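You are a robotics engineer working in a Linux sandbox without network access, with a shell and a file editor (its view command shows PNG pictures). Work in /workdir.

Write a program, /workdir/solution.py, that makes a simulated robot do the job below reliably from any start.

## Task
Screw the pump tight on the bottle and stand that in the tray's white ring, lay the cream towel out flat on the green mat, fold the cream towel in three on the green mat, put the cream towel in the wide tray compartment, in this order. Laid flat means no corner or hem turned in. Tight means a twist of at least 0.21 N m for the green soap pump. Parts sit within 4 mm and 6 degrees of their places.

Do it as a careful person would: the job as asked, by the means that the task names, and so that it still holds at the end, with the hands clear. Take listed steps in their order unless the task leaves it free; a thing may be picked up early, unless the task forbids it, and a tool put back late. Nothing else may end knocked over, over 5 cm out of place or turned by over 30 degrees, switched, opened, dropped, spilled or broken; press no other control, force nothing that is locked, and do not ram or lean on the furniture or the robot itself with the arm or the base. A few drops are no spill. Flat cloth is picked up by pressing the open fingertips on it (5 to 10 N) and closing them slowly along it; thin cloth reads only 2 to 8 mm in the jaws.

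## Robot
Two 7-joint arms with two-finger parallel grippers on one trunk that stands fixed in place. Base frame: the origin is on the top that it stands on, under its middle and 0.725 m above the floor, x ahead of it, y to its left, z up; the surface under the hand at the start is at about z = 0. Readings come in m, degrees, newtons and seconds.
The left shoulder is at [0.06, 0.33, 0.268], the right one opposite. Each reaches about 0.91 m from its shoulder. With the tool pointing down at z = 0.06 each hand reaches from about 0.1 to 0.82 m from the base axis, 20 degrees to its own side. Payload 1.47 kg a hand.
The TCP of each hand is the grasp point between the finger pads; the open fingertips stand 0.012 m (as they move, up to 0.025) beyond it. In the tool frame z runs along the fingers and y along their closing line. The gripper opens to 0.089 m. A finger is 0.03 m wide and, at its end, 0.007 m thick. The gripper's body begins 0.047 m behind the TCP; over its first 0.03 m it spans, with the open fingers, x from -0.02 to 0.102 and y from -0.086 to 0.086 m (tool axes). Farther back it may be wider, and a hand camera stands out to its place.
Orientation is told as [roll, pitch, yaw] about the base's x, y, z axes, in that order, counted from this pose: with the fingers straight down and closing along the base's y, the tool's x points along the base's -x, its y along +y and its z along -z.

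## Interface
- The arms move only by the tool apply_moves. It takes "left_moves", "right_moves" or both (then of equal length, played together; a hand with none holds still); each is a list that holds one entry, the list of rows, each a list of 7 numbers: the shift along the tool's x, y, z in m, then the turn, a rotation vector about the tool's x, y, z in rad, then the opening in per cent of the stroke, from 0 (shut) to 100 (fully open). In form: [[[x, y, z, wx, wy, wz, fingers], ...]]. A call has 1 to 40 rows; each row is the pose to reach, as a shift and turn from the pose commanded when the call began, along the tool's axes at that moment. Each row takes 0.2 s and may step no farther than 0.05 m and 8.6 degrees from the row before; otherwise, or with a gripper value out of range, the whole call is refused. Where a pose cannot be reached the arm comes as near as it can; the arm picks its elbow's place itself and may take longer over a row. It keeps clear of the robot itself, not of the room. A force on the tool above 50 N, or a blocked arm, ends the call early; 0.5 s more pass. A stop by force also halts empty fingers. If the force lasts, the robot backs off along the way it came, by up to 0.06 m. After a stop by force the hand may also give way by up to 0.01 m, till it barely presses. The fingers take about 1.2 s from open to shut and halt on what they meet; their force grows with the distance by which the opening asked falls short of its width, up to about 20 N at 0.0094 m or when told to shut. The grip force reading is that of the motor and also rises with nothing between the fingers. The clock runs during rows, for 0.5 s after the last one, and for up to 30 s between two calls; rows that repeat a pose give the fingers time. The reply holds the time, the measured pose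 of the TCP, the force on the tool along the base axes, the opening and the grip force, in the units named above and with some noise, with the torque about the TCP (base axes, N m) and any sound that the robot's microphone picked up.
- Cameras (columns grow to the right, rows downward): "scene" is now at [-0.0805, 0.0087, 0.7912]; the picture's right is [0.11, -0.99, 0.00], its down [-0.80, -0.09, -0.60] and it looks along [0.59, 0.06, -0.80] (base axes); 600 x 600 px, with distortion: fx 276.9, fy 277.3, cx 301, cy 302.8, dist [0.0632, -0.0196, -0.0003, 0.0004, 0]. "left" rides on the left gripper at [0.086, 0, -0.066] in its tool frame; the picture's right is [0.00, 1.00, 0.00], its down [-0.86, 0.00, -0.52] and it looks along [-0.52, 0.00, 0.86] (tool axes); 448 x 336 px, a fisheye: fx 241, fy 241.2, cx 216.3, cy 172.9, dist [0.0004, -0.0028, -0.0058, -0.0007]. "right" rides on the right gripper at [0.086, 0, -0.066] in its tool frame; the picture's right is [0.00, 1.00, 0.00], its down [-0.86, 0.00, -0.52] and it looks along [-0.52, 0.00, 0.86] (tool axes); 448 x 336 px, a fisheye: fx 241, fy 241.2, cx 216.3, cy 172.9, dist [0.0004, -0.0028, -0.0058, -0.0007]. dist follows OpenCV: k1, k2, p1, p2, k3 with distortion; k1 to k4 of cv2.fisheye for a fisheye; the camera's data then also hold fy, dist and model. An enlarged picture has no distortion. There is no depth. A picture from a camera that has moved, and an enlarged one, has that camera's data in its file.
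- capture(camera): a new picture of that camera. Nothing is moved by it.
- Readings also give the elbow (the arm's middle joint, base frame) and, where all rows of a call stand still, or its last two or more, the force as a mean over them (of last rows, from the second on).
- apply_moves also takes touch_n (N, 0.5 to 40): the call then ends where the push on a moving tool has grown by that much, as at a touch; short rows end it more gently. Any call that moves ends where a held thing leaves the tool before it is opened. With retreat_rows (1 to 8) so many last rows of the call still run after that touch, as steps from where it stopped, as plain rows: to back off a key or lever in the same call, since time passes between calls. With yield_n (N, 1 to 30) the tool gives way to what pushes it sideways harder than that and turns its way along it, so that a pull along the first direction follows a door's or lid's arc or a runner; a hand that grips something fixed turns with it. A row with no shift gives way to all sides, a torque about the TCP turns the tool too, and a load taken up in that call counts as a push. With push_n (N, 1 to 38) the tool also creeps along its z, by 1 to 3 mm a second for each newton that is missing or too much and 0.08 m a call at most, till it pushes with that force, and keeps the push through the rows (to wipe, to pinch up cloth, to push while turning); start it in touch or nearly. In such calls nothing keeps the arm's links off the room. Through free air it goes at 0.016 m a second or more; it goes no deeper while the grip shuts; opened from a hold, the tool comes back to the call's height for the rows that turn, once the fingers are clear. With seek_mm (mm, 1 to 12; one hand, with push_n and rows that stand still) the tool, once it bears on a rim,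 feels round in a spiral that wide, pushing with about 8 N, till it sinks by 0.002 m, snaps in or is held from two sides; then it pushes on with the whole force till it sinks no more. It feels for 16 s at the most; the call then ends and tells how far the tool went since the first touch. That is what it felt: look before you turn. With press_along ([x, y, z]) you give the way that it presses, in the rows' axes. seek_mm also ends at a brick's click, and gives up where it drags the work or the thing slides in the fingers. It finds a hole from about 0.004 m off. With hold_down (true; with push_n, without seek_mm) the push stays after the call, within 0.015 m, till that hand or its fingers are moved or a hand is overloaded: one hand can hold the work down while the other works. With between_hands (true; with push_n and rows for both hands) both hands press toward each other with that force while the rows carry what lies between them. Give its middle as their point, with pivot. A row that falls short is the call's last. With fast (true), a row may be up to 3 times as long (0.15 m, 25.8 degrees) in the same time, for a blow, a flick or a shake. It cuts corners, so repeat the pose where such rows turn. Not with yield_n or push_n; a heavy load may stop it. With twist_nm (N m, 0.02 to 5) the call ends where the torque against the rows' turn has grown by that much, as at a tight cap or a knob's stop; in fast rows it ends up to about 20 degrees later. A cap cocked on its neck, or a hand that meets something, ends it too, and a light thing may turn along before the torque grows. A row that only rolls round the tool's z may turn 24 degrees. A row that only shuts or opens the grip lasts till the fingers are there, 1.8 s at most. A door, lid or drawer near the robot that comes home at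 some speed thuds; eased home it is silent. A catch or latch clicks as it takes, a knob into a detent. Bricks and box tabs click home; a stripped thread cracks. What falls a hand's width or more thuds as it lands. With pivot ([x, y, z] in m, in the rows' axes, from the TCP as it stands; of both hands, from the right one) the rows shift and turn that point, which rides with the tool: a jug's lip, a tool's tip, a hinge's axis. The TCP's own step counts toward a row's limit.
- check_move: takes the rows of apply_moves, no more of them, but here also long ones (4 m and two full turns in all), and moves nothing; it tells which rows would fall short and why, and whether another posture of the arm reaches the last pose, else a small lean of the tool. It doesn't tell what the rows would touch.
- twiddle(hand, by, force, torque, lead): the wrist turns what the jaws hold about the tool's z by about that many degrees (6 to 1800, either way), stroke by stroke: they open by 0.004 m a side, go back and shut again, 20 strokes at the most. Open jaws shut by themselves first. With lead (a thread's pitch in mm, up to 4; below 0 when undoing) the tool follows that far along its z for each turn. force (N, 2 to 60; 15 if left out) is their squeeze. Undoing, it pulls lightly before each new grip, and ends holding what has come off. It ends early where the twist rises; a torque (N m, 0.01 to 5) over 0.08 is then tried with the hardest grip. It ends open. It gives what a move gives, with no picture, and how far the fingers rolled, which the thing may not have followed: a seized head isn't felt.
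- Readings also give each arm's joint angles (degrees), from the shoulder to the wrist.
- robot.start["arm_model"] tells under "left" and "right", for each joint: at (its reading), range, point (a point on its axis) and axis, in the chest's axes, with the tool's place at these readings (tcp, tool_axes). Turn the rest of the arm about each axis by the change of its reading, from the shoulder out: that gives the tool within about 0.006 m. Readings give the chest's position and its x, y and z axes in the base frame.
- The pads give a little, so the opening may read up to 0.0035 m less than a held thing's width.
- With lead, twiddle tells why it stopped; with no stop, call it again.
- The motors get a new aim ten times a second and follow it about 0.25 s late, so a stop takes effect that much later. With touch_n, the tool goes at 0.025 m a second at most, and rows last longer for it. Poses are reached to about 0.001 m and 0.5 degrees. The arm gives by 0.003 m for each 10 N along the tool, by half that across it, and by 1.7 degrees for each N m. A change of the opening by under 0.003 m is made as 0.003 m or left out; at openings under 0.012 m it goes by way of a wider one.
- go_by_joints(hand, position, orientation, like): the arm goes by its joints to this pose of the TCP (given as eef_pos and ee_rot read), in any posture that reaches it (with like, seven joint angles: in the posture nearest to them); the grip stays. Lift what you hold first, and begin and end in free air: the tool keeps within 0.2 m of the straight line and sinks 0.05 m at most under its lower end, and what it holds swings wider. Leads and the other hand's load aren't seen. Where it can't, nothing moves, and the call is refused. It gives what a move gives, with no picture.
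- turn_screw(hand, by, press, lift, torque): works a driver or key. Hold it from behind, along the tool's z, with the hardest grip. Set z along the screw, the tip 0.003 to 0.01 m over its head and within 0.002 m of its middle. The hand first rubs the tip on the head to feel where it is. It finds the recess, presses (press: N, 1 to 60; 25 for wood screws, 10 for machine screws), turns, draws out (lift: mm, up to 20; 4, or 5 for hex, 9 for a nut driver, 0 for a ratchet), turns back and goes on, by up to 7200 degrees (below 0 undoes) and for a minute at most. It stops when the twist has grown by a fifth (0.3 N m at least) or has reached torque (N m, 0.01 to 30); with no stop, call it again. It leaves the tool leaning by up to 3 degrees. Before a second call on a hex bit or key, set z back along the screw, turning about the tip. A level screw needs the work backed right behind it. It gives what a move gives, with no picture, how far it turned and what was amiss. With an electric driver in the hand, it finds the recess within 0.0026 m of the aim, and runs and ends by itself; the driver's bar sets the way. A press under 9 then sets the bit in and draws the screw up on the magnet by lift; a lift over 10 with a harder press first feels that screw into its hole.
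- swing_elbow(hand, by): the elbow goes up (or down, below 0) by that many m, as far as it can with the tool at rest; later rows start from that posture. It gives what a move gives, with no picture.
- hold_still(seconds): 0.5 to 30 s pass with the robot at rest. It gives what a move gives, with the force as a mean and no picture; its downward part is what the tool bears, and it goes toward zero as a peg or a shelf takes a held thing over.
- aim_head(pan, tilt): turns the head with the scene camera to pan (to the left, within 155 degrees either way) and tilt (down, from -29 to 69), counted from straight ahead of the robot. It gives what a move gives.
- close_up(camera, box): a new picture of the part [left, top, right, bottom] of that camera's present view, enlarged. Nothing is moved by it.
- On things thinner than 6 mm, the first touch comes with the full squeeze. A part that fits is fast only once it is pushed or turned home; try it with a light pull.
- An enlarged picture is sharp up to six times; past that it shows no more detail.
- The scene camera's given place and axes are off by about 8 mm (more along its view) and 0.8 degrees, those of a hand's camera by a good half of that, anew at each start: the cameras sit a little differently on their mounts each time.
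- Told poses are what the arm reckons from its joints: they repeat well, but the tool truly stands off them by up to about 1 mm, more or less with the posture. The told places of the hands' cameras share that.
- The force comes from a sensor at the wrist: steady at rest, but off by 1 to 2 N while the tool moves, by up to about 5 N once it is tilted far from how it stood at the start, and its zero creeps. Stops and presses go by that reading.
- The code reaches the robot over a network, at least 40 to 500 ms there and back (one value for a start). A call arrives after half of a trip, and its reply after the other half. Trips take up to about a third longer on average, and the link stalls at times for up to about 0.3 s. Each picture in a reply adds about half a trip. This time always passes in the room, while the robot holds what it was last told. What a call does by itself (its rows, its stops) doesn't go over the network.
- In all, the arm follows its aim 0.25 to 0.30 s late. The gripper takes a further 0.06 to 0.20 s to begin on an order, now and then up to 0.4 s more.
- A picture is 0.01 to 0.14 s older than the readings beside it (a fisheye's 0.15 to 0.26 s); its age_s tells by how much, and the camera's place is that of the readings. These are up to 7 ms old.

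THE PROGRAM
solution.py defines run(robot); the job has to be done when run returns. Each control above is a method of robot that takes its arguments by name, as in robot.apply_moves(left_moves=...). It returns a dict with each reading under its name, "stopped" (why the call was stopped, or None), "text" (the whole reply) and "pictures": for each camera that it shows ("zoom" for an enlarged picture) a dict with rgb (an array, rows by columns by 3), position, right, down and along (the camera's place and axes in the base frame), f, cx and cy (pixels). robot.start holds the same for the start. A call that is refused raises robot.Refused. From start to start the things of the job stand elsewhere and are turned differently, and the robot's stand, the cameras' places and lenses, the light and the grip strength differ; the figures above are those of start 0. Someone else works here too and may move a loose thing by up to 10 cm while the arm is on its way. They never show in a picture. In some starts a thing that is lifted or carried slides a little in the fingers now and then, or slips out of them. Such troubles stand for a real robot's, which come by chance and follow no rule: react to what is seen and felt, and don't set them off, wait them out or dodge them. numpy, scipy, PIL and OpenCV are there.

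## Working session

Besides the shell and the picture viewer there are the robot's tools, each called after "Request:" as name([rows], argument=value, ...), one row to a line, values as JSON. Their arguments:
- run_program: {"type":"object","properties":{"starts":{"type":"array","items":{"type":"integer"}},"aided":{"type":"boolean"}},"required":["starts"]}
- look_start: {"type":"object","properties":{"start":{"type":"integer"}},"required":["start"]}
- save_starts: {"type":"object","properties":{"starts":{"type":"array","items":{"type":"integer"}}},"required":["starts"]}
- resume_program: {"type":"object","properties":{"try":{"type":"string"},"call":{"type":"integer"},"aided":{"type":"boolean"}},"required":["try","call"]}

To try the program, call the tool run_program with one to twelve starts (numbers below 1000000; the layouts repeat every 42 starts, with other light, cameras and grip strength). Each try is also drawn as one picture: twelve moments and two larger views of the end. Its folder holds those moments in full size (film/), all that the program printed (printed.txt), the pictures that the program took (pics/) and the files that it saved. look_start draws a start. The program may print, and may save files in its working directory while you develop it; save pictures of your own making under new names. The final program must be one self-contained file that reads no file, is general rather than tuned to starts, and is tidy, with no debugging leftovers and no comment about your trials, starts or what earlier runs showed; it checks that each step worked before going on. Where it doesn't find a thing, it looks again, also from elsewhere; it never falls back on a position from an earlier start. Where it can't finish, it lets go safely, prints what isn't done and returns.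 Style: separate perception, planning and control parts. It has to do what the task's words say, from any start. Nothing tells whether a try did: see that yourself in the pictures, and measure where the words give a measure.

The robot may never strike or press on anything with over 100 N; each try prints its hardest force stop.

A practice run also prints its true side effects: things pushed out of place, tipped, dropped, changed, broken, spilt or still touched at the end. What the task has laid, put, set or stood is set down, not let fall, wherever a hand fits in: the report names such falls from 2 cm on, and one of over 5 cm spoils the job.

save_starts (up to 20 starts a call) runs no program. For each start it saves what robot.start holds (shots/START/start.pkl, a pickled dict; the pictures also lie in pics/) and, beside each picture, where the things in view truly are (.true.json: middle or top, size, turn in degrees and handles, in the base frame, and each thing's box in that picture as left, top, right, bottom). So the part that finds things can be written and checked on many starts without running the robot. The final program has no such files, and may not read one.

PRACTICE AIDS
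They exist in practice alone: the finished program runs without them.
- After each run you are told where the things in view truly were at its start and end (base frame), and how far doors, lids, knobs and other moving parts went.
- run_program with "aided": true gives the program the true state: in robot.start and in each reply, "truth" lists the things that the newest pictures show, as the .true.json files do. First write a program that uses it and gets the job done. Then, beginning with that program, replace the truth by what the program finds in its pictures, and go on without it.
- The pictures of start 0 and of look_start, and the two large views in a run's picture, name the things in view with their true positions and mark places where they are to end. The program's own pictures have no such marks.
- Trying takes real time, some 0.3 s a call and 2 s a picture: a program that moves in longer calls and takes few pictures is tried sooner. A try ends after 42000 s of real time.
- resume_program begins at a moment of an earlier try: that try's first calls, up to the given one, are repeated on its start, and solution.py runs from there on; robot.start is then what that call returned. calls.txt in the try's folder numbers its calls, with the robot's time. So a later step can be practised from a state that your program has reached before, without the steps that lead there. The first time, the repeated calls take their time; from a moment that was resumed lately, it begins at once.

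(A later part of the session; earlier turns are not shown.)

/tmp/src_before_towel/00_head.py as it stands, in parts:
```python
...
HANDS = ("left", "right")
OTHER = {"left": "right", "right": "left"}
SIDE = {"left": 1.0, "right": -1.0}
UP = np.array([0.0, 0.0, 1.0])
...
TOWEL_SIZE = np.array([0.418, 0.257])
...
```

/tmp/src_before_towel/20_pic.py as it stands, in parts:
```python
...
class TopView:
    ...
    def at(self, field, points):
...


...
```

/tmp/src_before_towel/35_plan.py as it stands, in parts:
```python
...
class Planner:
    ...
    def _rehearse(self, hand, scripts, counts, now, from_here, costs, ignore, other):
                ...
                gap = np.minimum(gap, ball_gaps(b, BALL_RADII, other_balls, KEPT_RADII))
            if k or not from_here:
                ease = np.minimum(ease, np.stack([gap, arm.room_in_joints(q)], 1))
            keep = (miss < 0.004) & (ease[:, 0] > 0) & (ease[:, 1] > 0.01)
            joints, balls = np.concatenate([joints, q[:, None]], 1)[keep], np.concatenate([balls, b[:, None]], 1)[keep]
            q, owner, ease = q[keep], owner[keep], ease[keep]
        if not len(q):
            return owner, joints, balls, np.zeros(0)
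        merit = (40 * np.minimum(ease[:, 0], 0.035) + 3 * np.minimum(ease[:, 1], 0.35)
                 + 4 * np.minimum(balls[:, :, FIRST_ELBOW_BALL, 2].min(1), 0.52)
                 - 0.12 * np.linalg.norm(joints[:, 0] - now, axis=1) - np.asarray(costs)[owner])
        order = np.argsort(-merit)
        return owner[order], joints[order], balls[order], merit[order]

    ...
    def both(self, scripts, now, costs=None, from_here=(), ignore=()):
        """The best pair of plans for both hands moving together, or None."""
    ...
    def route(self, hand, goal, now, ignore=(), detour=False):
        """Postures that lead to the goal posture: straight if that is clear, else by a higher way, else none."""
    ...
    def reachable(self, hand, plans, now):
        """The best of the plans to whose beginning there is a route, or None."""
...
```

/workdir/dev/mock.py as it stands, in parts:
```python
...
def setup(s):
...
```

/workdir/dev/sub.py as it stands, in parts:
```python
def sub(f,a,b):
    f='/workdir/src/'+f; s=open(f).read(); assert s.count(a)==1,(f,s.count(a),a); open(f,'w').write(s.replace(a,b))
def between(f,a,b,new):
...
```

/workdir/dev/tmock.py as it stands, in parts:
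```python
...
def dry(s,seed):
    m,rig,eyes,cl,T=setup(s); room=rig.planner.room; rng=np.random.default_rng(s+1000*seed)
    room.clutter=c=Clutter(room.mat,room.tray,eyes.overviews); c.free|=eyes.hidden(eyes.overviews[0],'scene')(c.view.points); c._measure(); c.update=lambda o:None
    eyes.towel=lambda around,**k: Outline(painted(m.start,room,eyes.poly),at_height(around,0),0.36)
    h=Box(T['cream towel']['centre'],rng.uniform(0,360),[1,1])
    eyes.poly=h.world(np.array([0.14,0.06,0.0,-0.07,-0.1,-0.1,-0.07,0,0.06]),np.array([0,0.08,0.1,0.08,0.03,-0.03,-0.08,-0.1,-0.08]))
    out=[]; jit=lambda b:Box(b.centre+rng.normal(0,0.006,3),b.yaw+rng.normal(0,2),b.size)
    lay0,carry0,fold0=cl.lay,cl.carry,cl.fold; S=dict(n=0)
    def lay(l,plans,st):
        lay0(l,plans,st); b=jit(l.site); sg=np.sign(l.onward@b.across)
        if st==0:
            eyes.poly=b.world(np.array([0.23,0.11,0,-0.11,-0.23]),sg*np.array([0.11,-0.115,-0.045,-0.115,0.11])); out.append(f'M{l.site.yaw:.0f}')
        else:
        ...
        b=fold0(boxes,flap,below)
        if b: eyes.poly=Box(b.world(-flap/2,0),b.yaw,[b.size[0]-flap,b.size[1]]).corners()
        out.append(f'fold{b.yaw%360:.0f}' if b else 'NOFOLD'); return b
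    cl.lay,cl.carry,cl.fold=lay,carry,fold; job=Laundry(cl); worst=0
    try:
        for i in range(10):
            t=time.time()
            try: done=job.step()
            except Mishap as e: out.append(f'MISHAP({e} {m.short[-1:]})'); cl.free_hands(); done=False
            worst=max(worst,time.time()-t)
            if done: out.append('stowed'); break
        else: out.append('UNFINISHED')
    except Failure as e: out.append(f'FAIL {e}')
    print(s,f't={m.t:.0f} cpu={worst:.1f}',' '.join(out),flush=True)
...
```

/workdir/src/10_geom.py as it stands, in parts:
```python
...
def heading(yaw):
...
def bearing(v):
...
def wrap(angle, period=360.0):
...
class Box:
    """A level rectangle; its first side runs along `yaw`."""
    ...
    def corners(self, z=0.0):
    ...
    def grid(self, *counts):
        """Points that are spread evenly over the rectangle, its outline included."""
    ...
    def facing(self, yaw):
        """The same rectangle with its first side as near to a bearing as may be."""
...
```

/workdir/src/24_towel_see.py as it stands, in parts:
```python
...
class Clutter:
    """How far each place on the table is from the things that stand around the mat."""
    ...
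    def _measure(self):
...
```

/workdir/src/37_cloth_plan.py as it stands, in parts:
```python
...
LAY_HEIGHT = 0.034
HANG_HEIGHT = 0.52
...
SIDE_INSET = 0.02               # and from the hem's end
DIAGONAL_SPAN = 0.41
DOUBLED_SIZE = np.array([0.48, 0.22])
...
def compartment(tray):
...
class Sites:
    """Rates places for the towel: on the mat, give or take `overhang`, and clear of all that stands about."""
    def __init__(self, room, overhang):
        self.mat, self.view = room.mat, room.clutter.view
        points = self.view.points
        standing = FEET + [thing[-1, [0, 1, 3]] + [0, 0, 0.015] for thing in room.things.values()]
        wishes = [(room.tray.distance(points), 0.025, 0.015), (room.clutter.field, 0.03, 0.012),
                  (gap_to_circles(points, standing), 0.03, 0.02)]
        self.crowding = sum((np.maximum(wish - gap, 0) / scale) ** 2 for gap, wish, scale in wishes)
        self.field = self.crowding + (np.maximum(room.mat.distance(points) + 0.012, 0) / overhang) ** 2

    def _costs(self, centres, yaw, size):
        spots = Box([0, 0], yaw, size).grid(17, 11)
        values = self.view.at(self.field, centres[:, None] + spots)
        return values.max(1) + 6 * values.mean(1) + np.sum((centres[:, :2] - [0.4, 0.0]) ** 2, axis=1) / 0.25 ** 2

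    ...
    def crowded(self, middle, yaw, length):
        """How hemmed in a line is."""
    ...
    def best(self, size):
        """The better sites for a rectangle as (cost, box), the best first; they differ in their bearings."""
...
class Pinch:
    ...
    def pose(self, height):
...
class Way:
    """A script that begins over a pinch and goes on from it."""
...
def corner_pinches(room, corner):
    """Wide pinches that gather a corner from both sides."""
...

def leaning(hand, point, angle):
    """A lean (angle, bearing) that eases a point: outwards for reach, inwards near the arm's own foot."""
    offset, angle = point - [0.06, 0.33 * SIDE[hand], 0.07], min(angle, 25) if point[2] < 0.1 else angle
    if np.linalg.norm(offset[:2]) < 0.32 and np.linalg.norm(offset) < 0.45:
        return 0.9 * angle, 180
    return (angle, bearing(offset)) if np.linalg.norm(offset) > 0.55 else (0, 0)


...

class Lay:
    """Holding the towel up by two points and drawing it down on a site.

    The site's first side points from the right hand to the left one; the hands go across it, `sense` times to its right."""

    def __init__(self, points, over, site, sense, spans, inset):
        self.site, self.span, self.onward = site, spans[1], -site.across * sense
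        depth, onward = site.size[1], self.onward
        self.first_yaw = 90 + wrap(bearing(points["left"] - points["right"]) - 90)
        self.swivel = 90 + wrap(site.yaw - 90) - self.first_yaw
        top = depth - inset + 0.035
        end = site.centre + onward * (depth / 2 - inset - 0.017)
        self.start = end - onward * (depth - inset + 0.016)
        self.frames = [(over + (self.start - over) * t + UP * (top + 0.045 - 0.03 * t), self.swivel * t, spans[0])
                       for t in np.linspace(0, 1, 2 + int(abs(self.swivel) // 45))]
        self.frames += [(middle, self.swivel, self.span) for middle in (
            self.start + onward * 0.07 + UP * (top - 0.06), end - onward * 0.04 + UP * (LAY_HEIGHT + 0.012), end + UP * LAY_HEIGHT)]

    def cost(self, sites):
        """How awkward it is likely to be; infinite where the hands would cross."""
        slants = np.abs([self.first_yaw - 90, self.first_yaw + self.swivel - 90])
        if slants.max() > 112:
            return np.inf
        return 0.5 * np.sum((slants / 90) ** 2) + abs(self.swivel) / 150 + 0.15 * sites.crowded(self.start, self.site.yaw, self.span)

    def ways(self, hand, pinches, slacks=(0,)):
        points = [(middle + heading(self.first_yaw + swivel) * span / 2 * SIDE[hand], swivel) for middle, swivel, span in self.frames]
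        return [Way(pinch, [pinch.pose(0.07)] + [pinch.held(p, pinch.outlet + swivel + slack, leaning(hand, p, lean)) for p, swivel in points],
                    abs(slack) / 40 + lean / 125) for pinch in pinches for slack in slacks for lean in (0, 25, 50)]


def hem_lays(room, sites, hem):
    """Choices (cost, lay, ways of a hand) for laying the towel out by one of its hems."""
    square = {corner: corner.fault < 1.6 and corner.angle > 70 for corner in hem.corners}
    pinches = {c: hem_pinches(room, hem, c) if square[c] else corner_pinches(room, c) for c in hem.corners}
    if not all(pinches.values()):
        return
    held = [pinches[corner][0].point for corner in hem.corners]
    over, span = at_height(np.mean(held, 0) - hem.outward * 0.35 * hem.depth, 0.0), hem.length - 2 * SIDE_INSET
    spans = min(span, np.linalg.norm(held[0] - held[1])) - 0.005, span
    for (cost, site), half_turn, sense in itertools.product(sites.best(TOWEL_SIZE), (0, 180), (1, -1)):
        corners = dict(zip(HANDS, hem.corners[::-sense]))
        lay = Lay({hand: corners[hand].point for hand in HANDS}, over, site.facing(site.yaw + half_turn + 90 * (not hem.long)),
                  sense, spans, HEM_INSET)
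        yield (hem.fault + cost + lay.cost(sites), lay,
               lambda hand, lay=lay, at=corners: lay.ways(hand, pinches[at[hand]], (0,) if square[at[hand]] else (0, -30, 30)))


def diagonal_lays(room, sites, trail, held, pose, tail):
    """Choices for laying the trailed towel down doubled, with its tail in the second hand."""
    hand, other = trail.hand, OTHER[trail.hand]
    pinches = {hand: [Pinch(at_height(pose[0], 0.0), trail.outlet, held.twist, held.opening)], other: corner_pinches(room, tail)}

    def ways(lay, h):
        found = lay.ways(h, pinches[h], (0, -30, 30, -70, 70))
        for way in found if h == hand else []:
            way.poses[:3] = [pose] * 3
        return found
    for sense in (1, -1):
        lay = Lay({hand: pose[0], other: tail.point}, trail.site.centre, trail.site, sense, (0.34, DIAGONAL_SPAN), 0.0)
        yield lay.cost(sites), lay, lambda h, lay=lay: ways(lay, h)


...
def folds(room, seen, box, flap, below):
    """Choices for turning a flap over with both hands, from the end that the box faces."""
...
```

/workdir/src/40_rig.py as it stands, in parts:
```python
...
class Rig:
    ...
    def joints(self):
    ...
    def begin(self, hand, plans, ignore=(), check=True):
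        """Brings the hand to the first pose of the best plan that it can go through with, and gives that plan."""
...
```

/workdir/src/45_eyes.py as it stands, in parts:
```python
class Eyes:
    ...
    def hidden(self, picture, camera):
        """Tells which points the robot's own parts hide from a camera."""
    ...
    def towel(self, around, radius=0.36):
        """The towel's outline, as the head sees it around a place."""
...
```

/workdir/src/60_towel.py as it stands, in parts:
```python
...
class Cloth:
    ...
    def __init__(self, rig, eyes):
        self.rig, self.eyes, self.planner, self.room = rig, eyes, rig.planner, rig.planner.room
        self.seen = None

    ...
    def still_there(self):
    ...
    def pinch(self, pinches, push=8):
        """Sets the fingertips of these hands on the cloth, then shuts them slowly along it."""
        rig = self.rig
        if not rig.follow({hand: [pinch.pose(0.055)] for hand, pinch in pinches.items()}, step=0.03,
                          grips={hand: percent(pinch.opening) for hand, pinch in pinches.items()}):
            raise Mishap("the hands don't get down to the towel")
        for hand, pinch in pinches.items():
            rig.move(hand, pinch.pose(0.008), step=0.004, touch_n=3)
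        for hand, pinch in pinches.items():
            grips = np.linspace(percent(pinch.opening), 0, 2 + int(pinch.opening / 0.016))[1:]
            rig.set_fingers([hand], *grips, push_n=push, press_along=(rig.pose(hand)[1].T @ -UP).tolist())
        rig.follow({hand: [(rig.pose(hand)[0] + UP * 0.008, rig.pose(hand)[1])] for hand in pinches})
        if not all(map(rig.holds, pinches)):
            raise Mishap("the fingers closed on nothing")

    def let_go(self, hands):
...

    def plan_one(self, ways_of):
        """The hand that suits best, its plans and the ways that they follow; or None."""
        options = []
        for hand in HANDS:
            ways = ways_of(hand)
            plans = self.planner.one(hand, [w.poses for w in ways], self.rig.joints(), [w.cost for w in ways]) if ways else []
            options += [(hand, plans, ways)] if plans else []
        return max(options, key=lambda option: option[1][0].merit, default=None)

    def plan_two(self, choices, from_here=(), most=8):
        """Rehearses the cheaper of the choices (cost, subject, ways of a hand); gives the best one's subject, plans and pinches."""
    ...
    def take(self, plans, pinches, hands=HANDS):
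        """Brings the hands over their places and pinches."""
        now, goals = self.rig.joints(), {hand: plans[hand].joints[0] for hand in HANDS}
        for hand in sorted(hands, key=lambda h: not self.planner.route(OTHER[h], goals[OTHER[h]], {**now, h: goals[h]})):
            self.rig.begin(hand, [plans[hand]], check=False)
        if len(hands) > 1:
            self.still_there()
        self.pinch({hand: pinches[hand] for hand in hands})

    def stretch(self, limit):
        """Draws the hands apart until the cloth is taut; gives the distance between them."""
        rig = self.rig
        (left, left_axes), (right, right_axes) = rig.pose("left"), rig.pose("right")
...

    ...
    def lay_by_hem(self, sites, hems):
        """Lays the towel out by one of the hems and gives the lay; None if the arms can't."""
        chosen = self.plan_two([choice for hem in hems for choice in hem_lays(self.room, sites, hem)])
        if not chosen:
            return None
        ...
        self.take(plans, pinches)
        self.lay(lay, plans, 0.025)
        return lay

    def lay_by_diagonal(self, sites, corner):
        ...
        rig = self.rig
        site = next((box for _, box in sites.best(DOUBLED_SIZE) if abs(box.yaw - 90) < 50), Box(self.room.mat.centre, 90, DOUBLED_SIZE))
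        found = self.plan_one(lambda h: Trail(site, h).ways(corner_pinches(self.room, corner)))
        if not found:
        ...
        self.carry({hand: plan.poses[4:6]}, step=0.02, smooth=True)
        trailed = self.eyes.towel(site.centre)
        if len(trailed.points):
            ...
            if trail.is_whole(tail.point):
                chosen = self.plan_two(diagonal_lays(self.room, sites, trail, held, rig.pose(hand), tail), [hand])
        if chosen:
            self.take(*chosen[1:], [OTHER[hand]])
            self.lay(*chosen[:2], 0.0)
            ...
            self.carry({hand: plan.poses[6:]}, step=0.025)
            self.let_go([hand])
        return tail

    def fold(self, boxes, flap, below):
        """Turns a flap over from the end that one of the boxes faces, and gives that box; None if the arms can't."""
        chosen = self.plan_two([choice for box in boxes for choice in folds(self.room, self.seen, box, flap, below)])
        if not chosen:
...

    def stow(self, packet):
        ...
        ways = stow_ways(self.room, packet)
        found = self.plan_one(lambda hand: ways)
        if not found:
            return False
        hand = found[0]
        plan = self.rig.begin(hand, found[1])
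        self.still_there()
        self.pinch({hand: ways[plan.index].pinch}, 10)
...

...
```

```bash
cd /workdir; export OMP_NUM_THREADS=1 OPENBLAS_NUM_THREADS=1; cat > dev/sites.py <<'E'
import sys; __name__='x'
exec(open('/workdir/dev/tmock.py').read())
ims=[]
for s in range(42):
    m,rig,eyes,cl,T=setup(s); room=rig.planner.room
    room.clutter=c=Clutter(room.mat,room.tray,eyes.overviews); c.free|=eyes.hidden(eyes.overviews[0],'scene')(c.view.points); c._measure()
    n=260; k=n/1.05; im=np.full((n,n,3),200,np.uint8); px=lambda P:np.round(np.stack([n/2-np.asarray(P)[...,1]*k,(0.9-np.asarray(P)[...,0])*k],-1)*8).astype(np.int32)
    for q in px(c.view.points[c.field<0])//8:
        if 0<=q[0]<n and 0<=q[1]<n: im[max(0,q[1]-1):q[1]+1,max(0,q[0]-1):q[0]+1]=90
    cv2.fillPoly(im,[px(room.mat.corners())],(90,170,90),shift=3); cv2.fillPoly(im,[px(room.tray.corners())],(90,150,200),shift=3)
    cv2.polylines(im,[px(compartment(room.tray).corners())],True,(60,100,150),1,shift=3)
    for x,y,r in FEET+[(*room.things['bottle'][0,:2],0.026)]: cv2.circle(im,tuple(px([x,y]).tolist()),int(r*k*8),(0,0,0),1,shift=3)
    cv2.circle(im,tuple(px(T['cream towel']['centre']).tolist()),24,(255,255,255),-1,shift=3)
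    t=time.time(); A=Sites(room,0.025).best(TOWEL_SIZE); t=time.time()-t; B=Sites(room,0.05).best(DOUBLED_SIZE)
    for i,(cost,b) in enumerate(A[:2]): cv2.polylines(im,[px(b.corners())],True,(255,255,255) if i==0 else (255,160,0),1,cv2.LINE_AA,shift=3)
    cv2.polylines(im,[px(B[0][1].corners())],True,(0,0,255),1,cv2.LINE_AA,shift=3)
    cv2.putText(im,f"{s}: "+' '.join(f'{b.yaw:.0f}/{c:.0f}' for c,b in A[:4]),(2,12),0,0.4,(0,255,255),1); cv2.putText(im,' '.join(f'{b.yaw:.0f}/{c:.0f}' for c,b in B[:4]),(2,26),0,0.4,(0,0,255),1)
    ims.append(im)
print(t); cv2.imwrite('/tmp/s1.png',np.vstack([np.hstack(ims[i:i+7]) for i in range(0,42,7)]))
E
python3 dev/sites.py
```

```text
0.0840907096862793
```

View /tmp/s1.png

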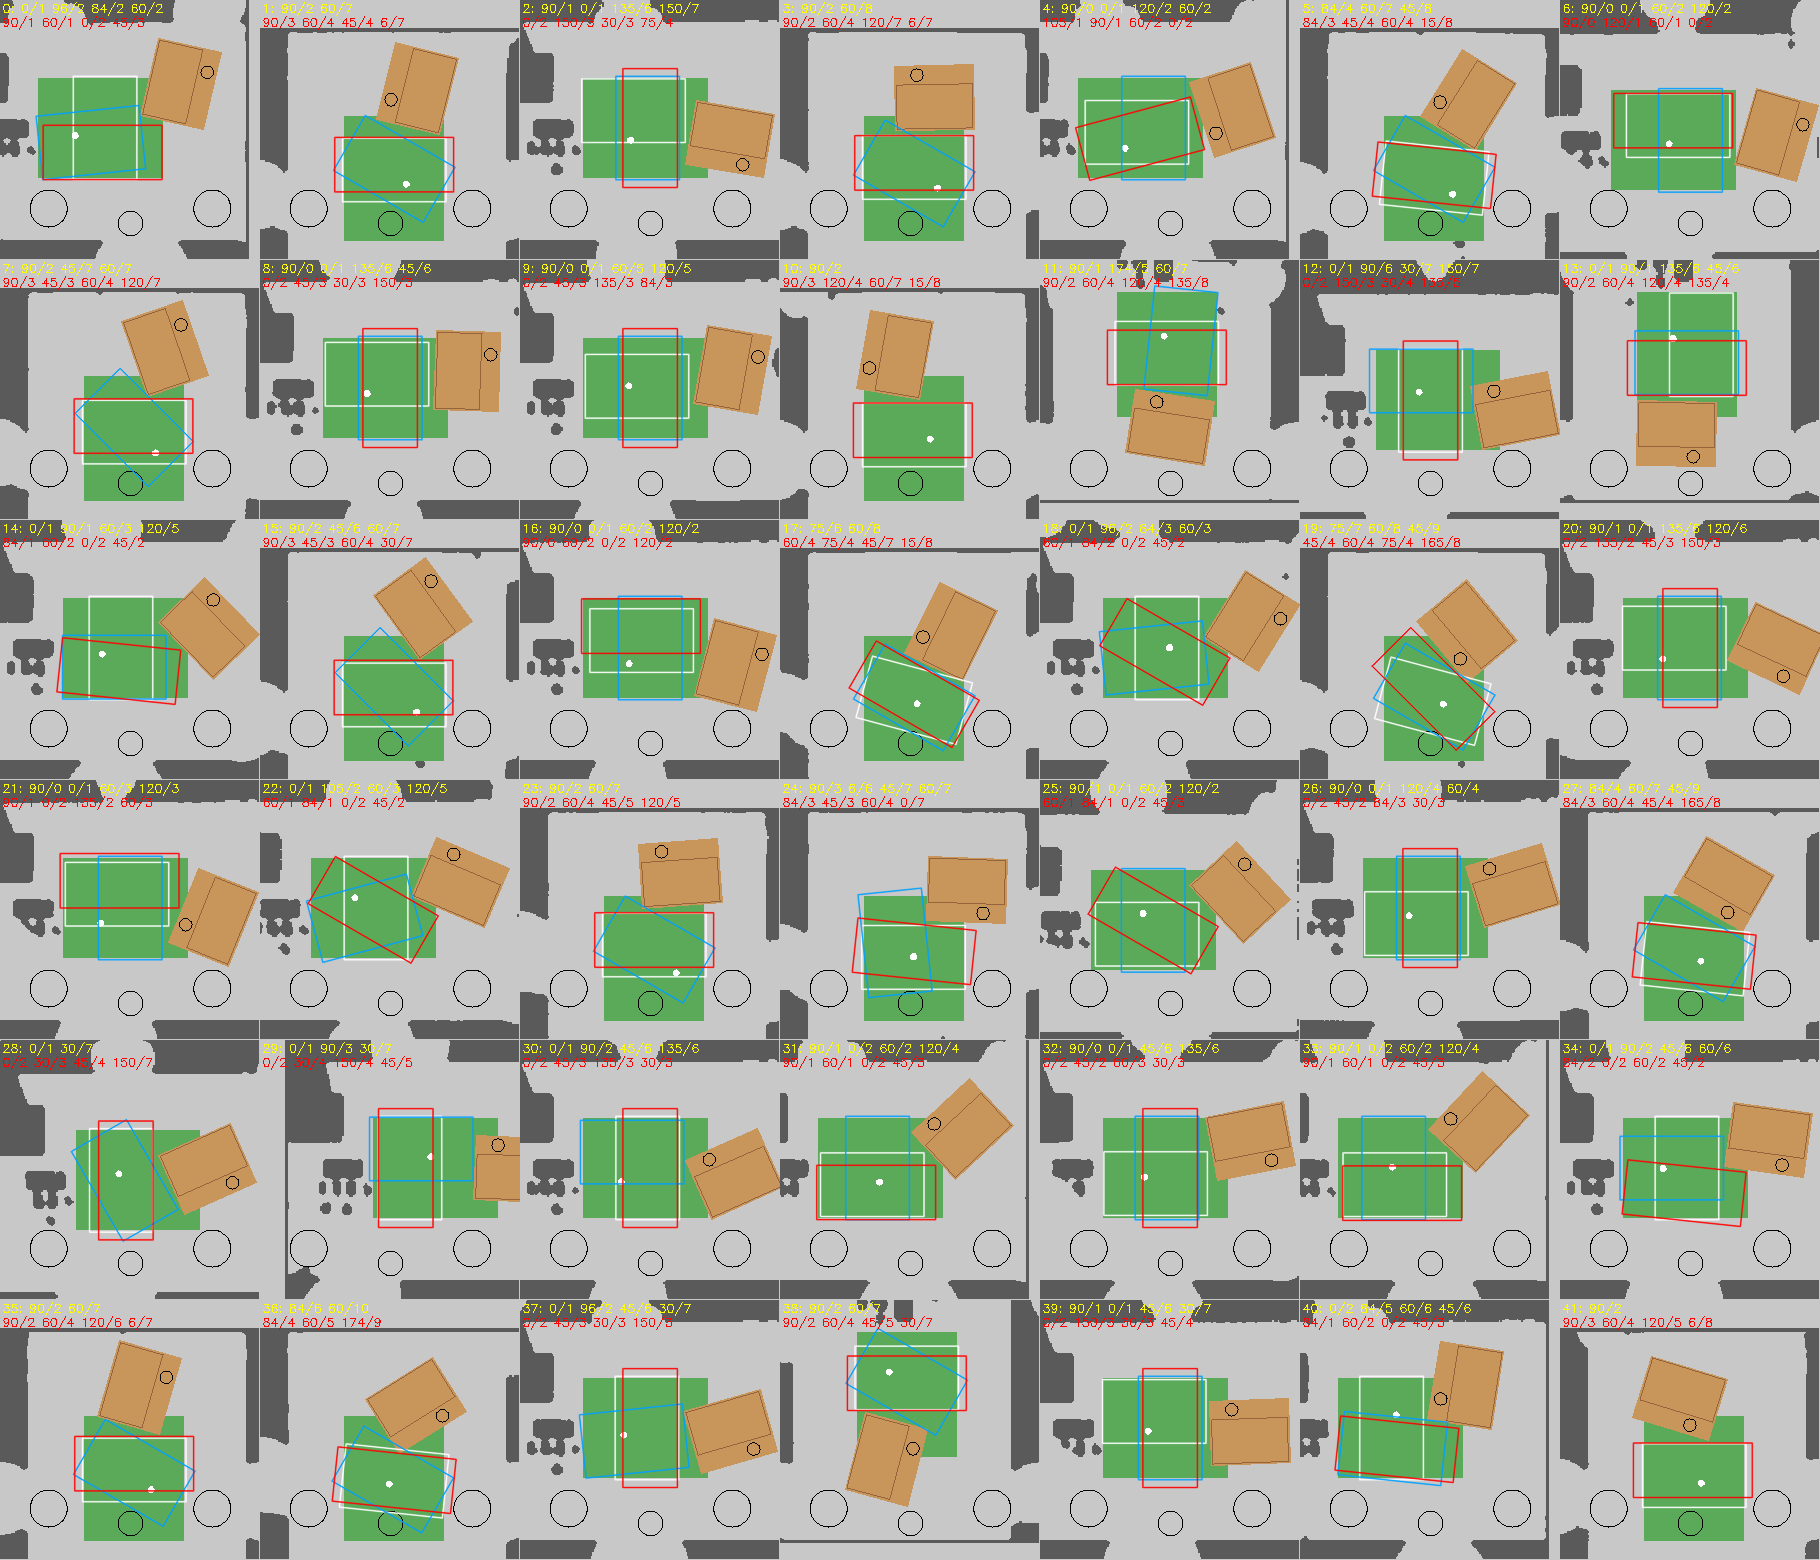

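```bash
cd /workdir; python3 - <<'E'
exec(open('/workdir/dev/sub.py').read())
F='37_cloth_plan.py'
sub('35_plan.py','''3 * np.minimum(ease[:, 1], 0.35)
''','''3 * np.minimum(ease[:, 1], 0.35) + 25 * np.minimum(ease[:, 1] - 0.1, 0)
''')
sub(F,'''        self.crowding = sum((np.maximum(wish - gap, 0) / scale) ** 2 for gap, wish, scale in wishes)
''','''        self.crowding = sum((np.maximum(wish - gap, 0) / scale) ** 2 + np.maximum(-gap, 0) / 0.003 for gap, wish, scale in wishes)
''')
sub(F,'''        spots = Box([0, 0], yaw, size).grid(17, 11)
        values = self.view.at(self.field, centres[:, None] + spots)
        return values.max(1) + 6 * values.mean(1) +''','''        shape = Box([0, 0], yaw, size)
        values = self.view.at(self.field, centres[:, None] + np.vstack([shape.grid(45, 2), shape.grid(2, 27), shape.grid(7, 5)]))
        return values.max(1) + 2 * values.mean(1) +''')
between(F,'def leaning(','class Lay:','''def from_foot(hand, point):
    return point - [0.06, 0.33 * SIDE[hand], 0.07]


def strain(hand, point):
    """How hard a point is on an arm: too near its foot, too far away, or across the pole."""
    distance = np.linalg.norm(from_foot(hand, point))
    return max(0.22 - distance, 0) / 0.03 + max(distance - 0.68, 0) / 0.05 + (point[1] * SIDE[hand] < 0.05) * max(0.2 - point[0], 0) / 0.04


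def leaning(hand, point, angle):
    """A lean (angle, bearing) that eases a point: outwards for reach, inwards near the arm's own foot."""
    offset, angle = from_foot(hand, point), min(angle, 25) if point[2] < 0.1 else angle
    if np.linalg.norm(offset[:2]) < 0.32 and np.linalg.norm(offset) < 0.45:
        return 0.9 * angle, bearing(-offset - [0.15, 0, 0])
    return (angle, bearing(offset)) if np.linalg.norm(offset) > 0.55 else (0, 0)


''')
between(F,'class Lay:','def hem_lays','''class Lay:
    """Holding the towel up by two points and drawing it down on a site.

    The site's first side points from the right hand to the left one; the hands go across it, `sense` times to its right.
    `spans` are the distances between them while they lift and once the cloth is taut."""

    def __init__(self, points, over, site, sense, spans, inset):
        self.points, self.site, self.span, self.onward = points, site, spans[1], -site.across * sense
        self.first_yaw = 90 + wrap(bearing(points["left"] - points["right"]) - 90)
        self.swivel = 90 + wrap(site.yaw - 90) - self.first_yaw
        depth, onward = site.size[1], self.onward
        top = depth - inset + 0.035
        end = site.centre + onward * (depth / 2 - inset - 0.017)
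        self.start = end - onward * (depth - inset + 0.016)
        self.frames = [(over + (self.start - over) * t + UP * (top + 0.045 - 0.03 * t), self.swivel * t, spans[0])
                       for t in np.linspace(0, 1, 2 + int(abs(self.swivel) // 45))]
        self.frames += [(middle, self.swivel, self.span) for middle in (
            self.start + onward * 0.07 + UP * (top - 0.06), end - onward * 0.04 + UP * (LAY_HEIGHT + 0.012), end + UP * LAY_HEIGHT)]

    def track(self, hand):
        """The hand's places, with the angle that the towel has turned by then."""
        return [(middle + heading(self.first_yaw + swivel) * span / 2 * SIDE[hand], swivel) for middle, swivel, span in self.frames]

    def cost(self, sites):
        """How awkward it is likely to be; infinite where the hands would cross."""
        slants = np.abs([self.first_yaw - 90, self.first_yaw + self.swivel - 90])
        if slants.max() > 112:
            return np.inf
        strains = [strain(hand, point) for hand in HANDS for point in (self.points[hand], self.track(hand)[-4][0], self.track(hand)[-1][0])]
        return (0.5 * np.sum((slants / 90) ** 2) + abs(self.swivel) / 150 + 0.6 * sum(strains)
                + 0.1 * sites.crowded(self.start, self.site.yaw, self.span))

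    def ways(self, hand, pinches, slacks=(0,)):
        track = self.track(hand)
        return [Way(pinch, [pinch.pose(0.07)] + [pinch.held(p, pinch.outlet + swivel + slack, leaning(hand, p, lean)) for p, swivel in track],
                    abs(slack) / 40 + lean / 125) for pinch in pinches for slack in slacks for lean in (0, 25, 50)]


class Trail:
    """Lifting the towel by one point and drawing it down again, so that its lowest corner lies out on the site."""

    def __init__(self, site, hand):
        self.site, self.hand, self.aside = site, hand, site.along * SIDE[hand]
        self.start, self.outlet = site.centre - self.aside * 0.07, bearing(-self.aside)
        self.points = [self.start + self.aside * run + UP * height
                       for run, height in ((0.0, HANG_HEIGHT), (0.08, 0.44), (0.29, 0.22), (0.29, 0.06))]

    def ways(self, pinches):
        return [Way(pinch, [pinch.pose(0.2)] + [pinch.held(p, self.outlet + slack, leaning(self.hand, p, lean)) for p in self.points],
                    abs(slack) / 120 + lean / 250)
                for pinch in pinches for slack in (0, -60, 60, -120, 120) for lean in (0, 25, 50)]

    def is_whole(self, tail):
        """Whether the tail came down as early as it does when the towel hangs from a corner."""
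        return (tail - self.start) @ self.aside < 0.11

    def lays(self, tail):
        """Laying the towel down doubled, with its tail in the other hand."""
        return [Lay({self.hand: self.points[2], OTHER[self.hand]: tail}, self.site.centre, self.site, sense, (0.34, DIAGONAL_SPAN), 0.0)
                for sense in (1, -1)]


def trails(room, sites, corner):
    """Choices (cost, trail, hand, ways) for trailing the towel from a corner; the hand must not hide the tail from the head."""
    pinches = corner_pinches(room, corner)
    for (cost, site), half_turn, hand in itertools.product(sites.best(DOUBLED_SIZE), (0, 180), HANDS):
        trail = Trail(site.facing(site.yaw + half_turn), hand)
        cost += min(lay.cost(sites) for lay in trail.lays(trail.start)) + strain(hand, corner.point) + 8 * max(-trail.aside[0] - 0.2, 0)
        yield cost, trail, hand, lambda trail=trail: trail.ways(pinches)


''')
sub(F,'''hem.length - 2 * SIDE_INSET
    spans = min(span, np.linalg.norm(held[0] - held[1])) - 0.005, span
''','''hem.length - 2 * SIDE_INSET
    spans = min(span, np.linalg.norm(held[0] - held[1])) - 0.005, span + 0.012
''')
sub(F,'''    for sense in (1, -1):
        lay = Lay({hand: pose[0], other: tail.point}, trail.site.centre, trail.site, sense, (0.34, DIAGONAL_SPAN), 0.0)
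        yield lay.cost(sites), lay, lambda h, lay=lay: ways(lay, h)
''','''    return [(lay.cost(sites), lay, lambda h, lay=lay: ways(lay, h)) for lay in trail.lays(tail.point)]
''')
s=open('/workdir/src/'+F).read().rstrip('\n')
s+='''


class Chooser:
    """Rehearses the more promising of some choices and takes the best; after setbacks it varies its choice."""

    def __init__(self, planner):
        self.planner, self.doubt, self.chance = planner, 0.0, np.random.default_rng(0)

    def _best(self, choices, rehearse, most=10):
        found = []
        costed = [(choice[0] + self.doubt * self.chance.normal(), choice[1:]) for choice in choices if np.isfinite(choice[0])]
        for cost, choice in sorted(costed, key=lambda pair: pair[0])[:most]:
            if len(found) == 3 or any(merit - paid > 11.0 - cost for merit, paid, _ in found):
                break
            merit, result = rehearse(*choice)
            found += [(merit, cost, result)] if result else []
        return max(found, key=lambda option: option[0] - option[1])[2] if found else None

    def _costs(self, ways):
        return np.array([way.cost for way in ways]) + 0.3 * self.doubt * self.chance.normal(size=len(ways))

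    def one(self, choices, now):
        """For choices (cost, subject, hand, ways): the best subject, hand, plans and ways; or None."""
        def rehearse(subject, hand, make_ways):
            ways = make_ways()
            plans = ways and self.planner.one(hand, [way.poses for way in ways], now, self._costs(ways))
            plan = plans and self.planner.reachable(hand, plans, now)
            return (plan.merit + 5.5, (subject, hand, plans, ways)) if plan else (0.0, None)
        return self._best(choices, rehearse)

    def two(self, choices, now, from_here=()):
        """For choices (cost, subject, ways of a hand): the best subject, plans and pinches, in the order of moving; or None."""
        def rehearse(subject, ways_of):
            ways = {hand: ways_of(hand) for hand in HANDS}
            plans = all(ways.values()) and self.planner.both({h: [way.poses for way in ways[h]] for h in HANDS}, now,
                                                             {h: self._costs(ways[h]) for h in HANDS}, from_here)
            for order in (HANDS, HANDS[::-1]) if plans else ():
                places, moving = dict(now), [hand for hand in order if hand not in from_here]
                for hand in moving:
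                    if not self.planner.route(hand, plans[hand].joints[0], places):
                        break
                    places[hand] = plans[hand].joints[0]
                else:
                    return plans["left"].merit, (subject, plans, {h: ways[h][plans[h].index].pinch for h in moving})
            return 0.0, None
        return self._best(choices, rehearse)


'''
open('/workdir/src/'+F,'w').write(s)
F='60_towel.py'
sub(F,'''        self.rig, self.eyes, self.planner, self.room = rig, eyes, rig.planner, rig.planner.room
        self.seen = None''','''        self.rig, self.eyes, self.room, self.chooser = rig, eyes, rig.planner.room, Chooser(rig.planner)
        self.seen = None''')
between(F,'    def plan_one(','    def stretch(','''    def take(self, plans, pinches):
        """Brings the hands over their places, one after the other, and pinches."""
        for hand in pinches:
            self.rig.begin(hand, [plans[hand]], check=False)
        if len(pinches) > 1:
            self.still_there()
        self.pinch(pinches)

''')
sub(F,'chosen = self.plan_two([choice for hem in hems for choice in hem_lays(self.room, sites, hem)])','chosen = self.chooser.two([choice for hem in hems for choice in hem_lays(self.room, sites, hem)], self.rig.joints())')
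sub(F,'self.lay(lay, plans, 0.025)','self.lay(lay, plans, 0.012)')
between(F,'        site = next((box for','        self.still_there()\n        self.pinch({hand: held})','''        found = self.chooser.one(trails(self.room, sites, corner), rig.joints())
        if not found:
            return None
        trail, hand, plans, ways = found
        plan = rig.begin(hand, plans)
        held, tail, chosen = ways[plan.index].pinch, corner, None
''')
sub(F,'self.eyes.towel(site.centre)','self.eyes.towel(trail.site.centre)')
sub(F,'self.plan_two(diagonal_lays(self.room, sites, trail, held, rig.pose(hand), tail), [hand])','self.chooser.two(diagonal_lays(self.room, sites, trail, held, rig.pose(hand), tail), rig.joints(), [hand])')
sub(F,'self.take(*chosen[1:], [OTHER[hand]])','self.take(*chosen[1:])')
sub(F,'''            self.let_go([hand])
        return tail''','''            self.let_go([hand])
            self.chooser.doubt += 0.5
        return tail''')
sub(F,'self.plan_two([choice for box in boxes for choice in folds(self.room, self.seen, box, flap, below)])','self.chooser.two([choice for box in boxes for choice in folds(self.room, self.seen, box, flap, below)], self.rig.joints())')
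sub(F,'''        found = self.plan_one(lambda hand: ways)
        if not found:
            return False
        hand = found[0]
        plan = self.rig.begin(hand, found[1])
''','''        found = self.chooser.one([(0.0, packet, hand, lambda: ways) for hand in HANDS], self.rig.joints())
        if not found:
            return False
        hand = found[1]
        plan = self.rig.begin(hand, found[2])
''')
sub(F,'''        rig = self.rig
        holding = {''','''        rig = self.rig
        self.chooser.doubt += 0.7
        holding = {''')
s=open('/workdir/dev/tmock.py').read()
s=s.replace("out.append(f'MISHAP({e} {m.short[-1:]})')","out.append(f'MISHAP({str(e)[-12:]} {m.short[-1:]})')")
open('/workdir/dev/tmock.py','w').write(s)
E
cat > dev/tm.sh <<'E'
#!/bin/bash
# tm.sh seed starts... : dry runs on two cores
export OMP_NUM_THREADS=1 OPENBLAS_NUM_THREADS=1; cd /workdir; seed=$1; shift; a=(); b=(); i=0
for s in "$@"; do if ((i%2)); then a+=($s); else b+=($s); fi; ((i++)); done
python3 dev/tmock.py $seed "${a[@]}" > /tmp/a.txt 2>&1 & python3 dev/tmock.py $seed "${b[@]}" > /tmp/b.txt 2>&1; wait; cat /tmp/a.txt /tmp/b.txt | sort -n | cut -c1-330
E
chmod +x dev/tm.sh; dev/tm.sh 0 0 1 2 3 5 11 12 13 17 19 27 28 29 36 38 40
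```

```text
0 t=407 cpu=9.4 trail-r M90 s(27>-15 m10.2) MISHAP(out of reach [(51, 'right', array([0.185, 0.021, 0.034]))]) L(74>60 m11.0 off19 tr8 cl29) fold240 NOFOLD trail-r M90 s(27>-15 m10.5 off31 tr14 cl31) fold258 fold78 stowed
1 t=240 cpu=7.8 trail-r M90 s(30>0 m7.9) L(97>90 m9.5 off9 tr13 cl221) fold270 fold89 stowed
2 t=230 cpu=11.1 trail-l M0 s(122>90 m10.8) s(90>90 m10.2 off9 tr26 cl137) fold178 fold358 stowed
3 t=235 cpu=8.7 trail-r M90 s(27>0 m9.0) L(95>90 m9.8 off9 tr20 cl216) fold89 fold269 stowed
5 t=240 cpu=7.4 trail-r M84 s(24>-15 m8.2) L(77>84 m8.0 off24 tr4 cl113) fold87 fold267 stowed
11 t=229 cpu=6.0 trail-l M90 s(28>0 m9.1) L(92>90 m10.7 off9 tr17 cl30) fold90 fold270 stowed
12 t=244 cpu=8.9 trail-l M0 s(121>90 m10.9) s(90>90 m10.8 off9 tr32 cl107) fold180 fold1 stowed
13 t=233 cpu=6.8 trail-r M90 s(31>90 m9.9) L(179>90 m8.2 off9 tr25 cl101) fold91 fold271 stowed
17 t=377 cpu=13.5 trail-l M75 s(189>150 m8.7) L(60>60 m5.0 off45 tr2 cl142) fold64 NOFOLD trail-l M75 s(193>150 m8.5 off47 tr-0 cl143) fold62 fold242 stowed
19 t=452 cpu=14.3 trail-l M60 s(123>105 m7.0) trail-l M60 s(121>105 m7.1 off98 tr-1 cl132) s(103>96 m1.5 off46 tr16 cl14) NOFOLD trail-l M60 s(122>105 m7.1 off98 tr-1 cl132) s(104>96 m1.7 off46 tr16 cl14) MISHAP(out of reach [(161, 'right', array([ 0.136, -0.062,  0.038]))]) fold4 UNFINISHED
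27 t=246 cpu=6.2 trail-l M84 s(24>-15 m8.2) L(67>84 m7.9 off24 tr3 cl215) fold264 fold84 stowed
28 t=237 cpu=7.8 trail-l M0 s(119>90 m10.8) L(1>180 m9.7 off9 tr22 cl65) fold358 fold178 stowed
29 t=250 cpu=8.4 trail-r M180 s(62>90 m9.4) s(92>90 m9.7 off9 tr128 cl27) fold356 fold176 stowed
36 t=349 cpu=10.5 trail-l M84 s(148>105 m2.6) trail-r trail-r trail-r trail-r trail-r trail-r trail-r trail-r UNFINISHED
38 t=226 cpu=6.8 trail-l M90 s(29>0 m8.0) L(90>90 m10.4 off9 tr14 cl83) fold89 fold269 stowed
40 t=233 cpu=7.4 trail-r M84 s(20>90 m10.0) L(178>180 m9.1 off9 tr18 cl124) fold179 fold359 stowed
```

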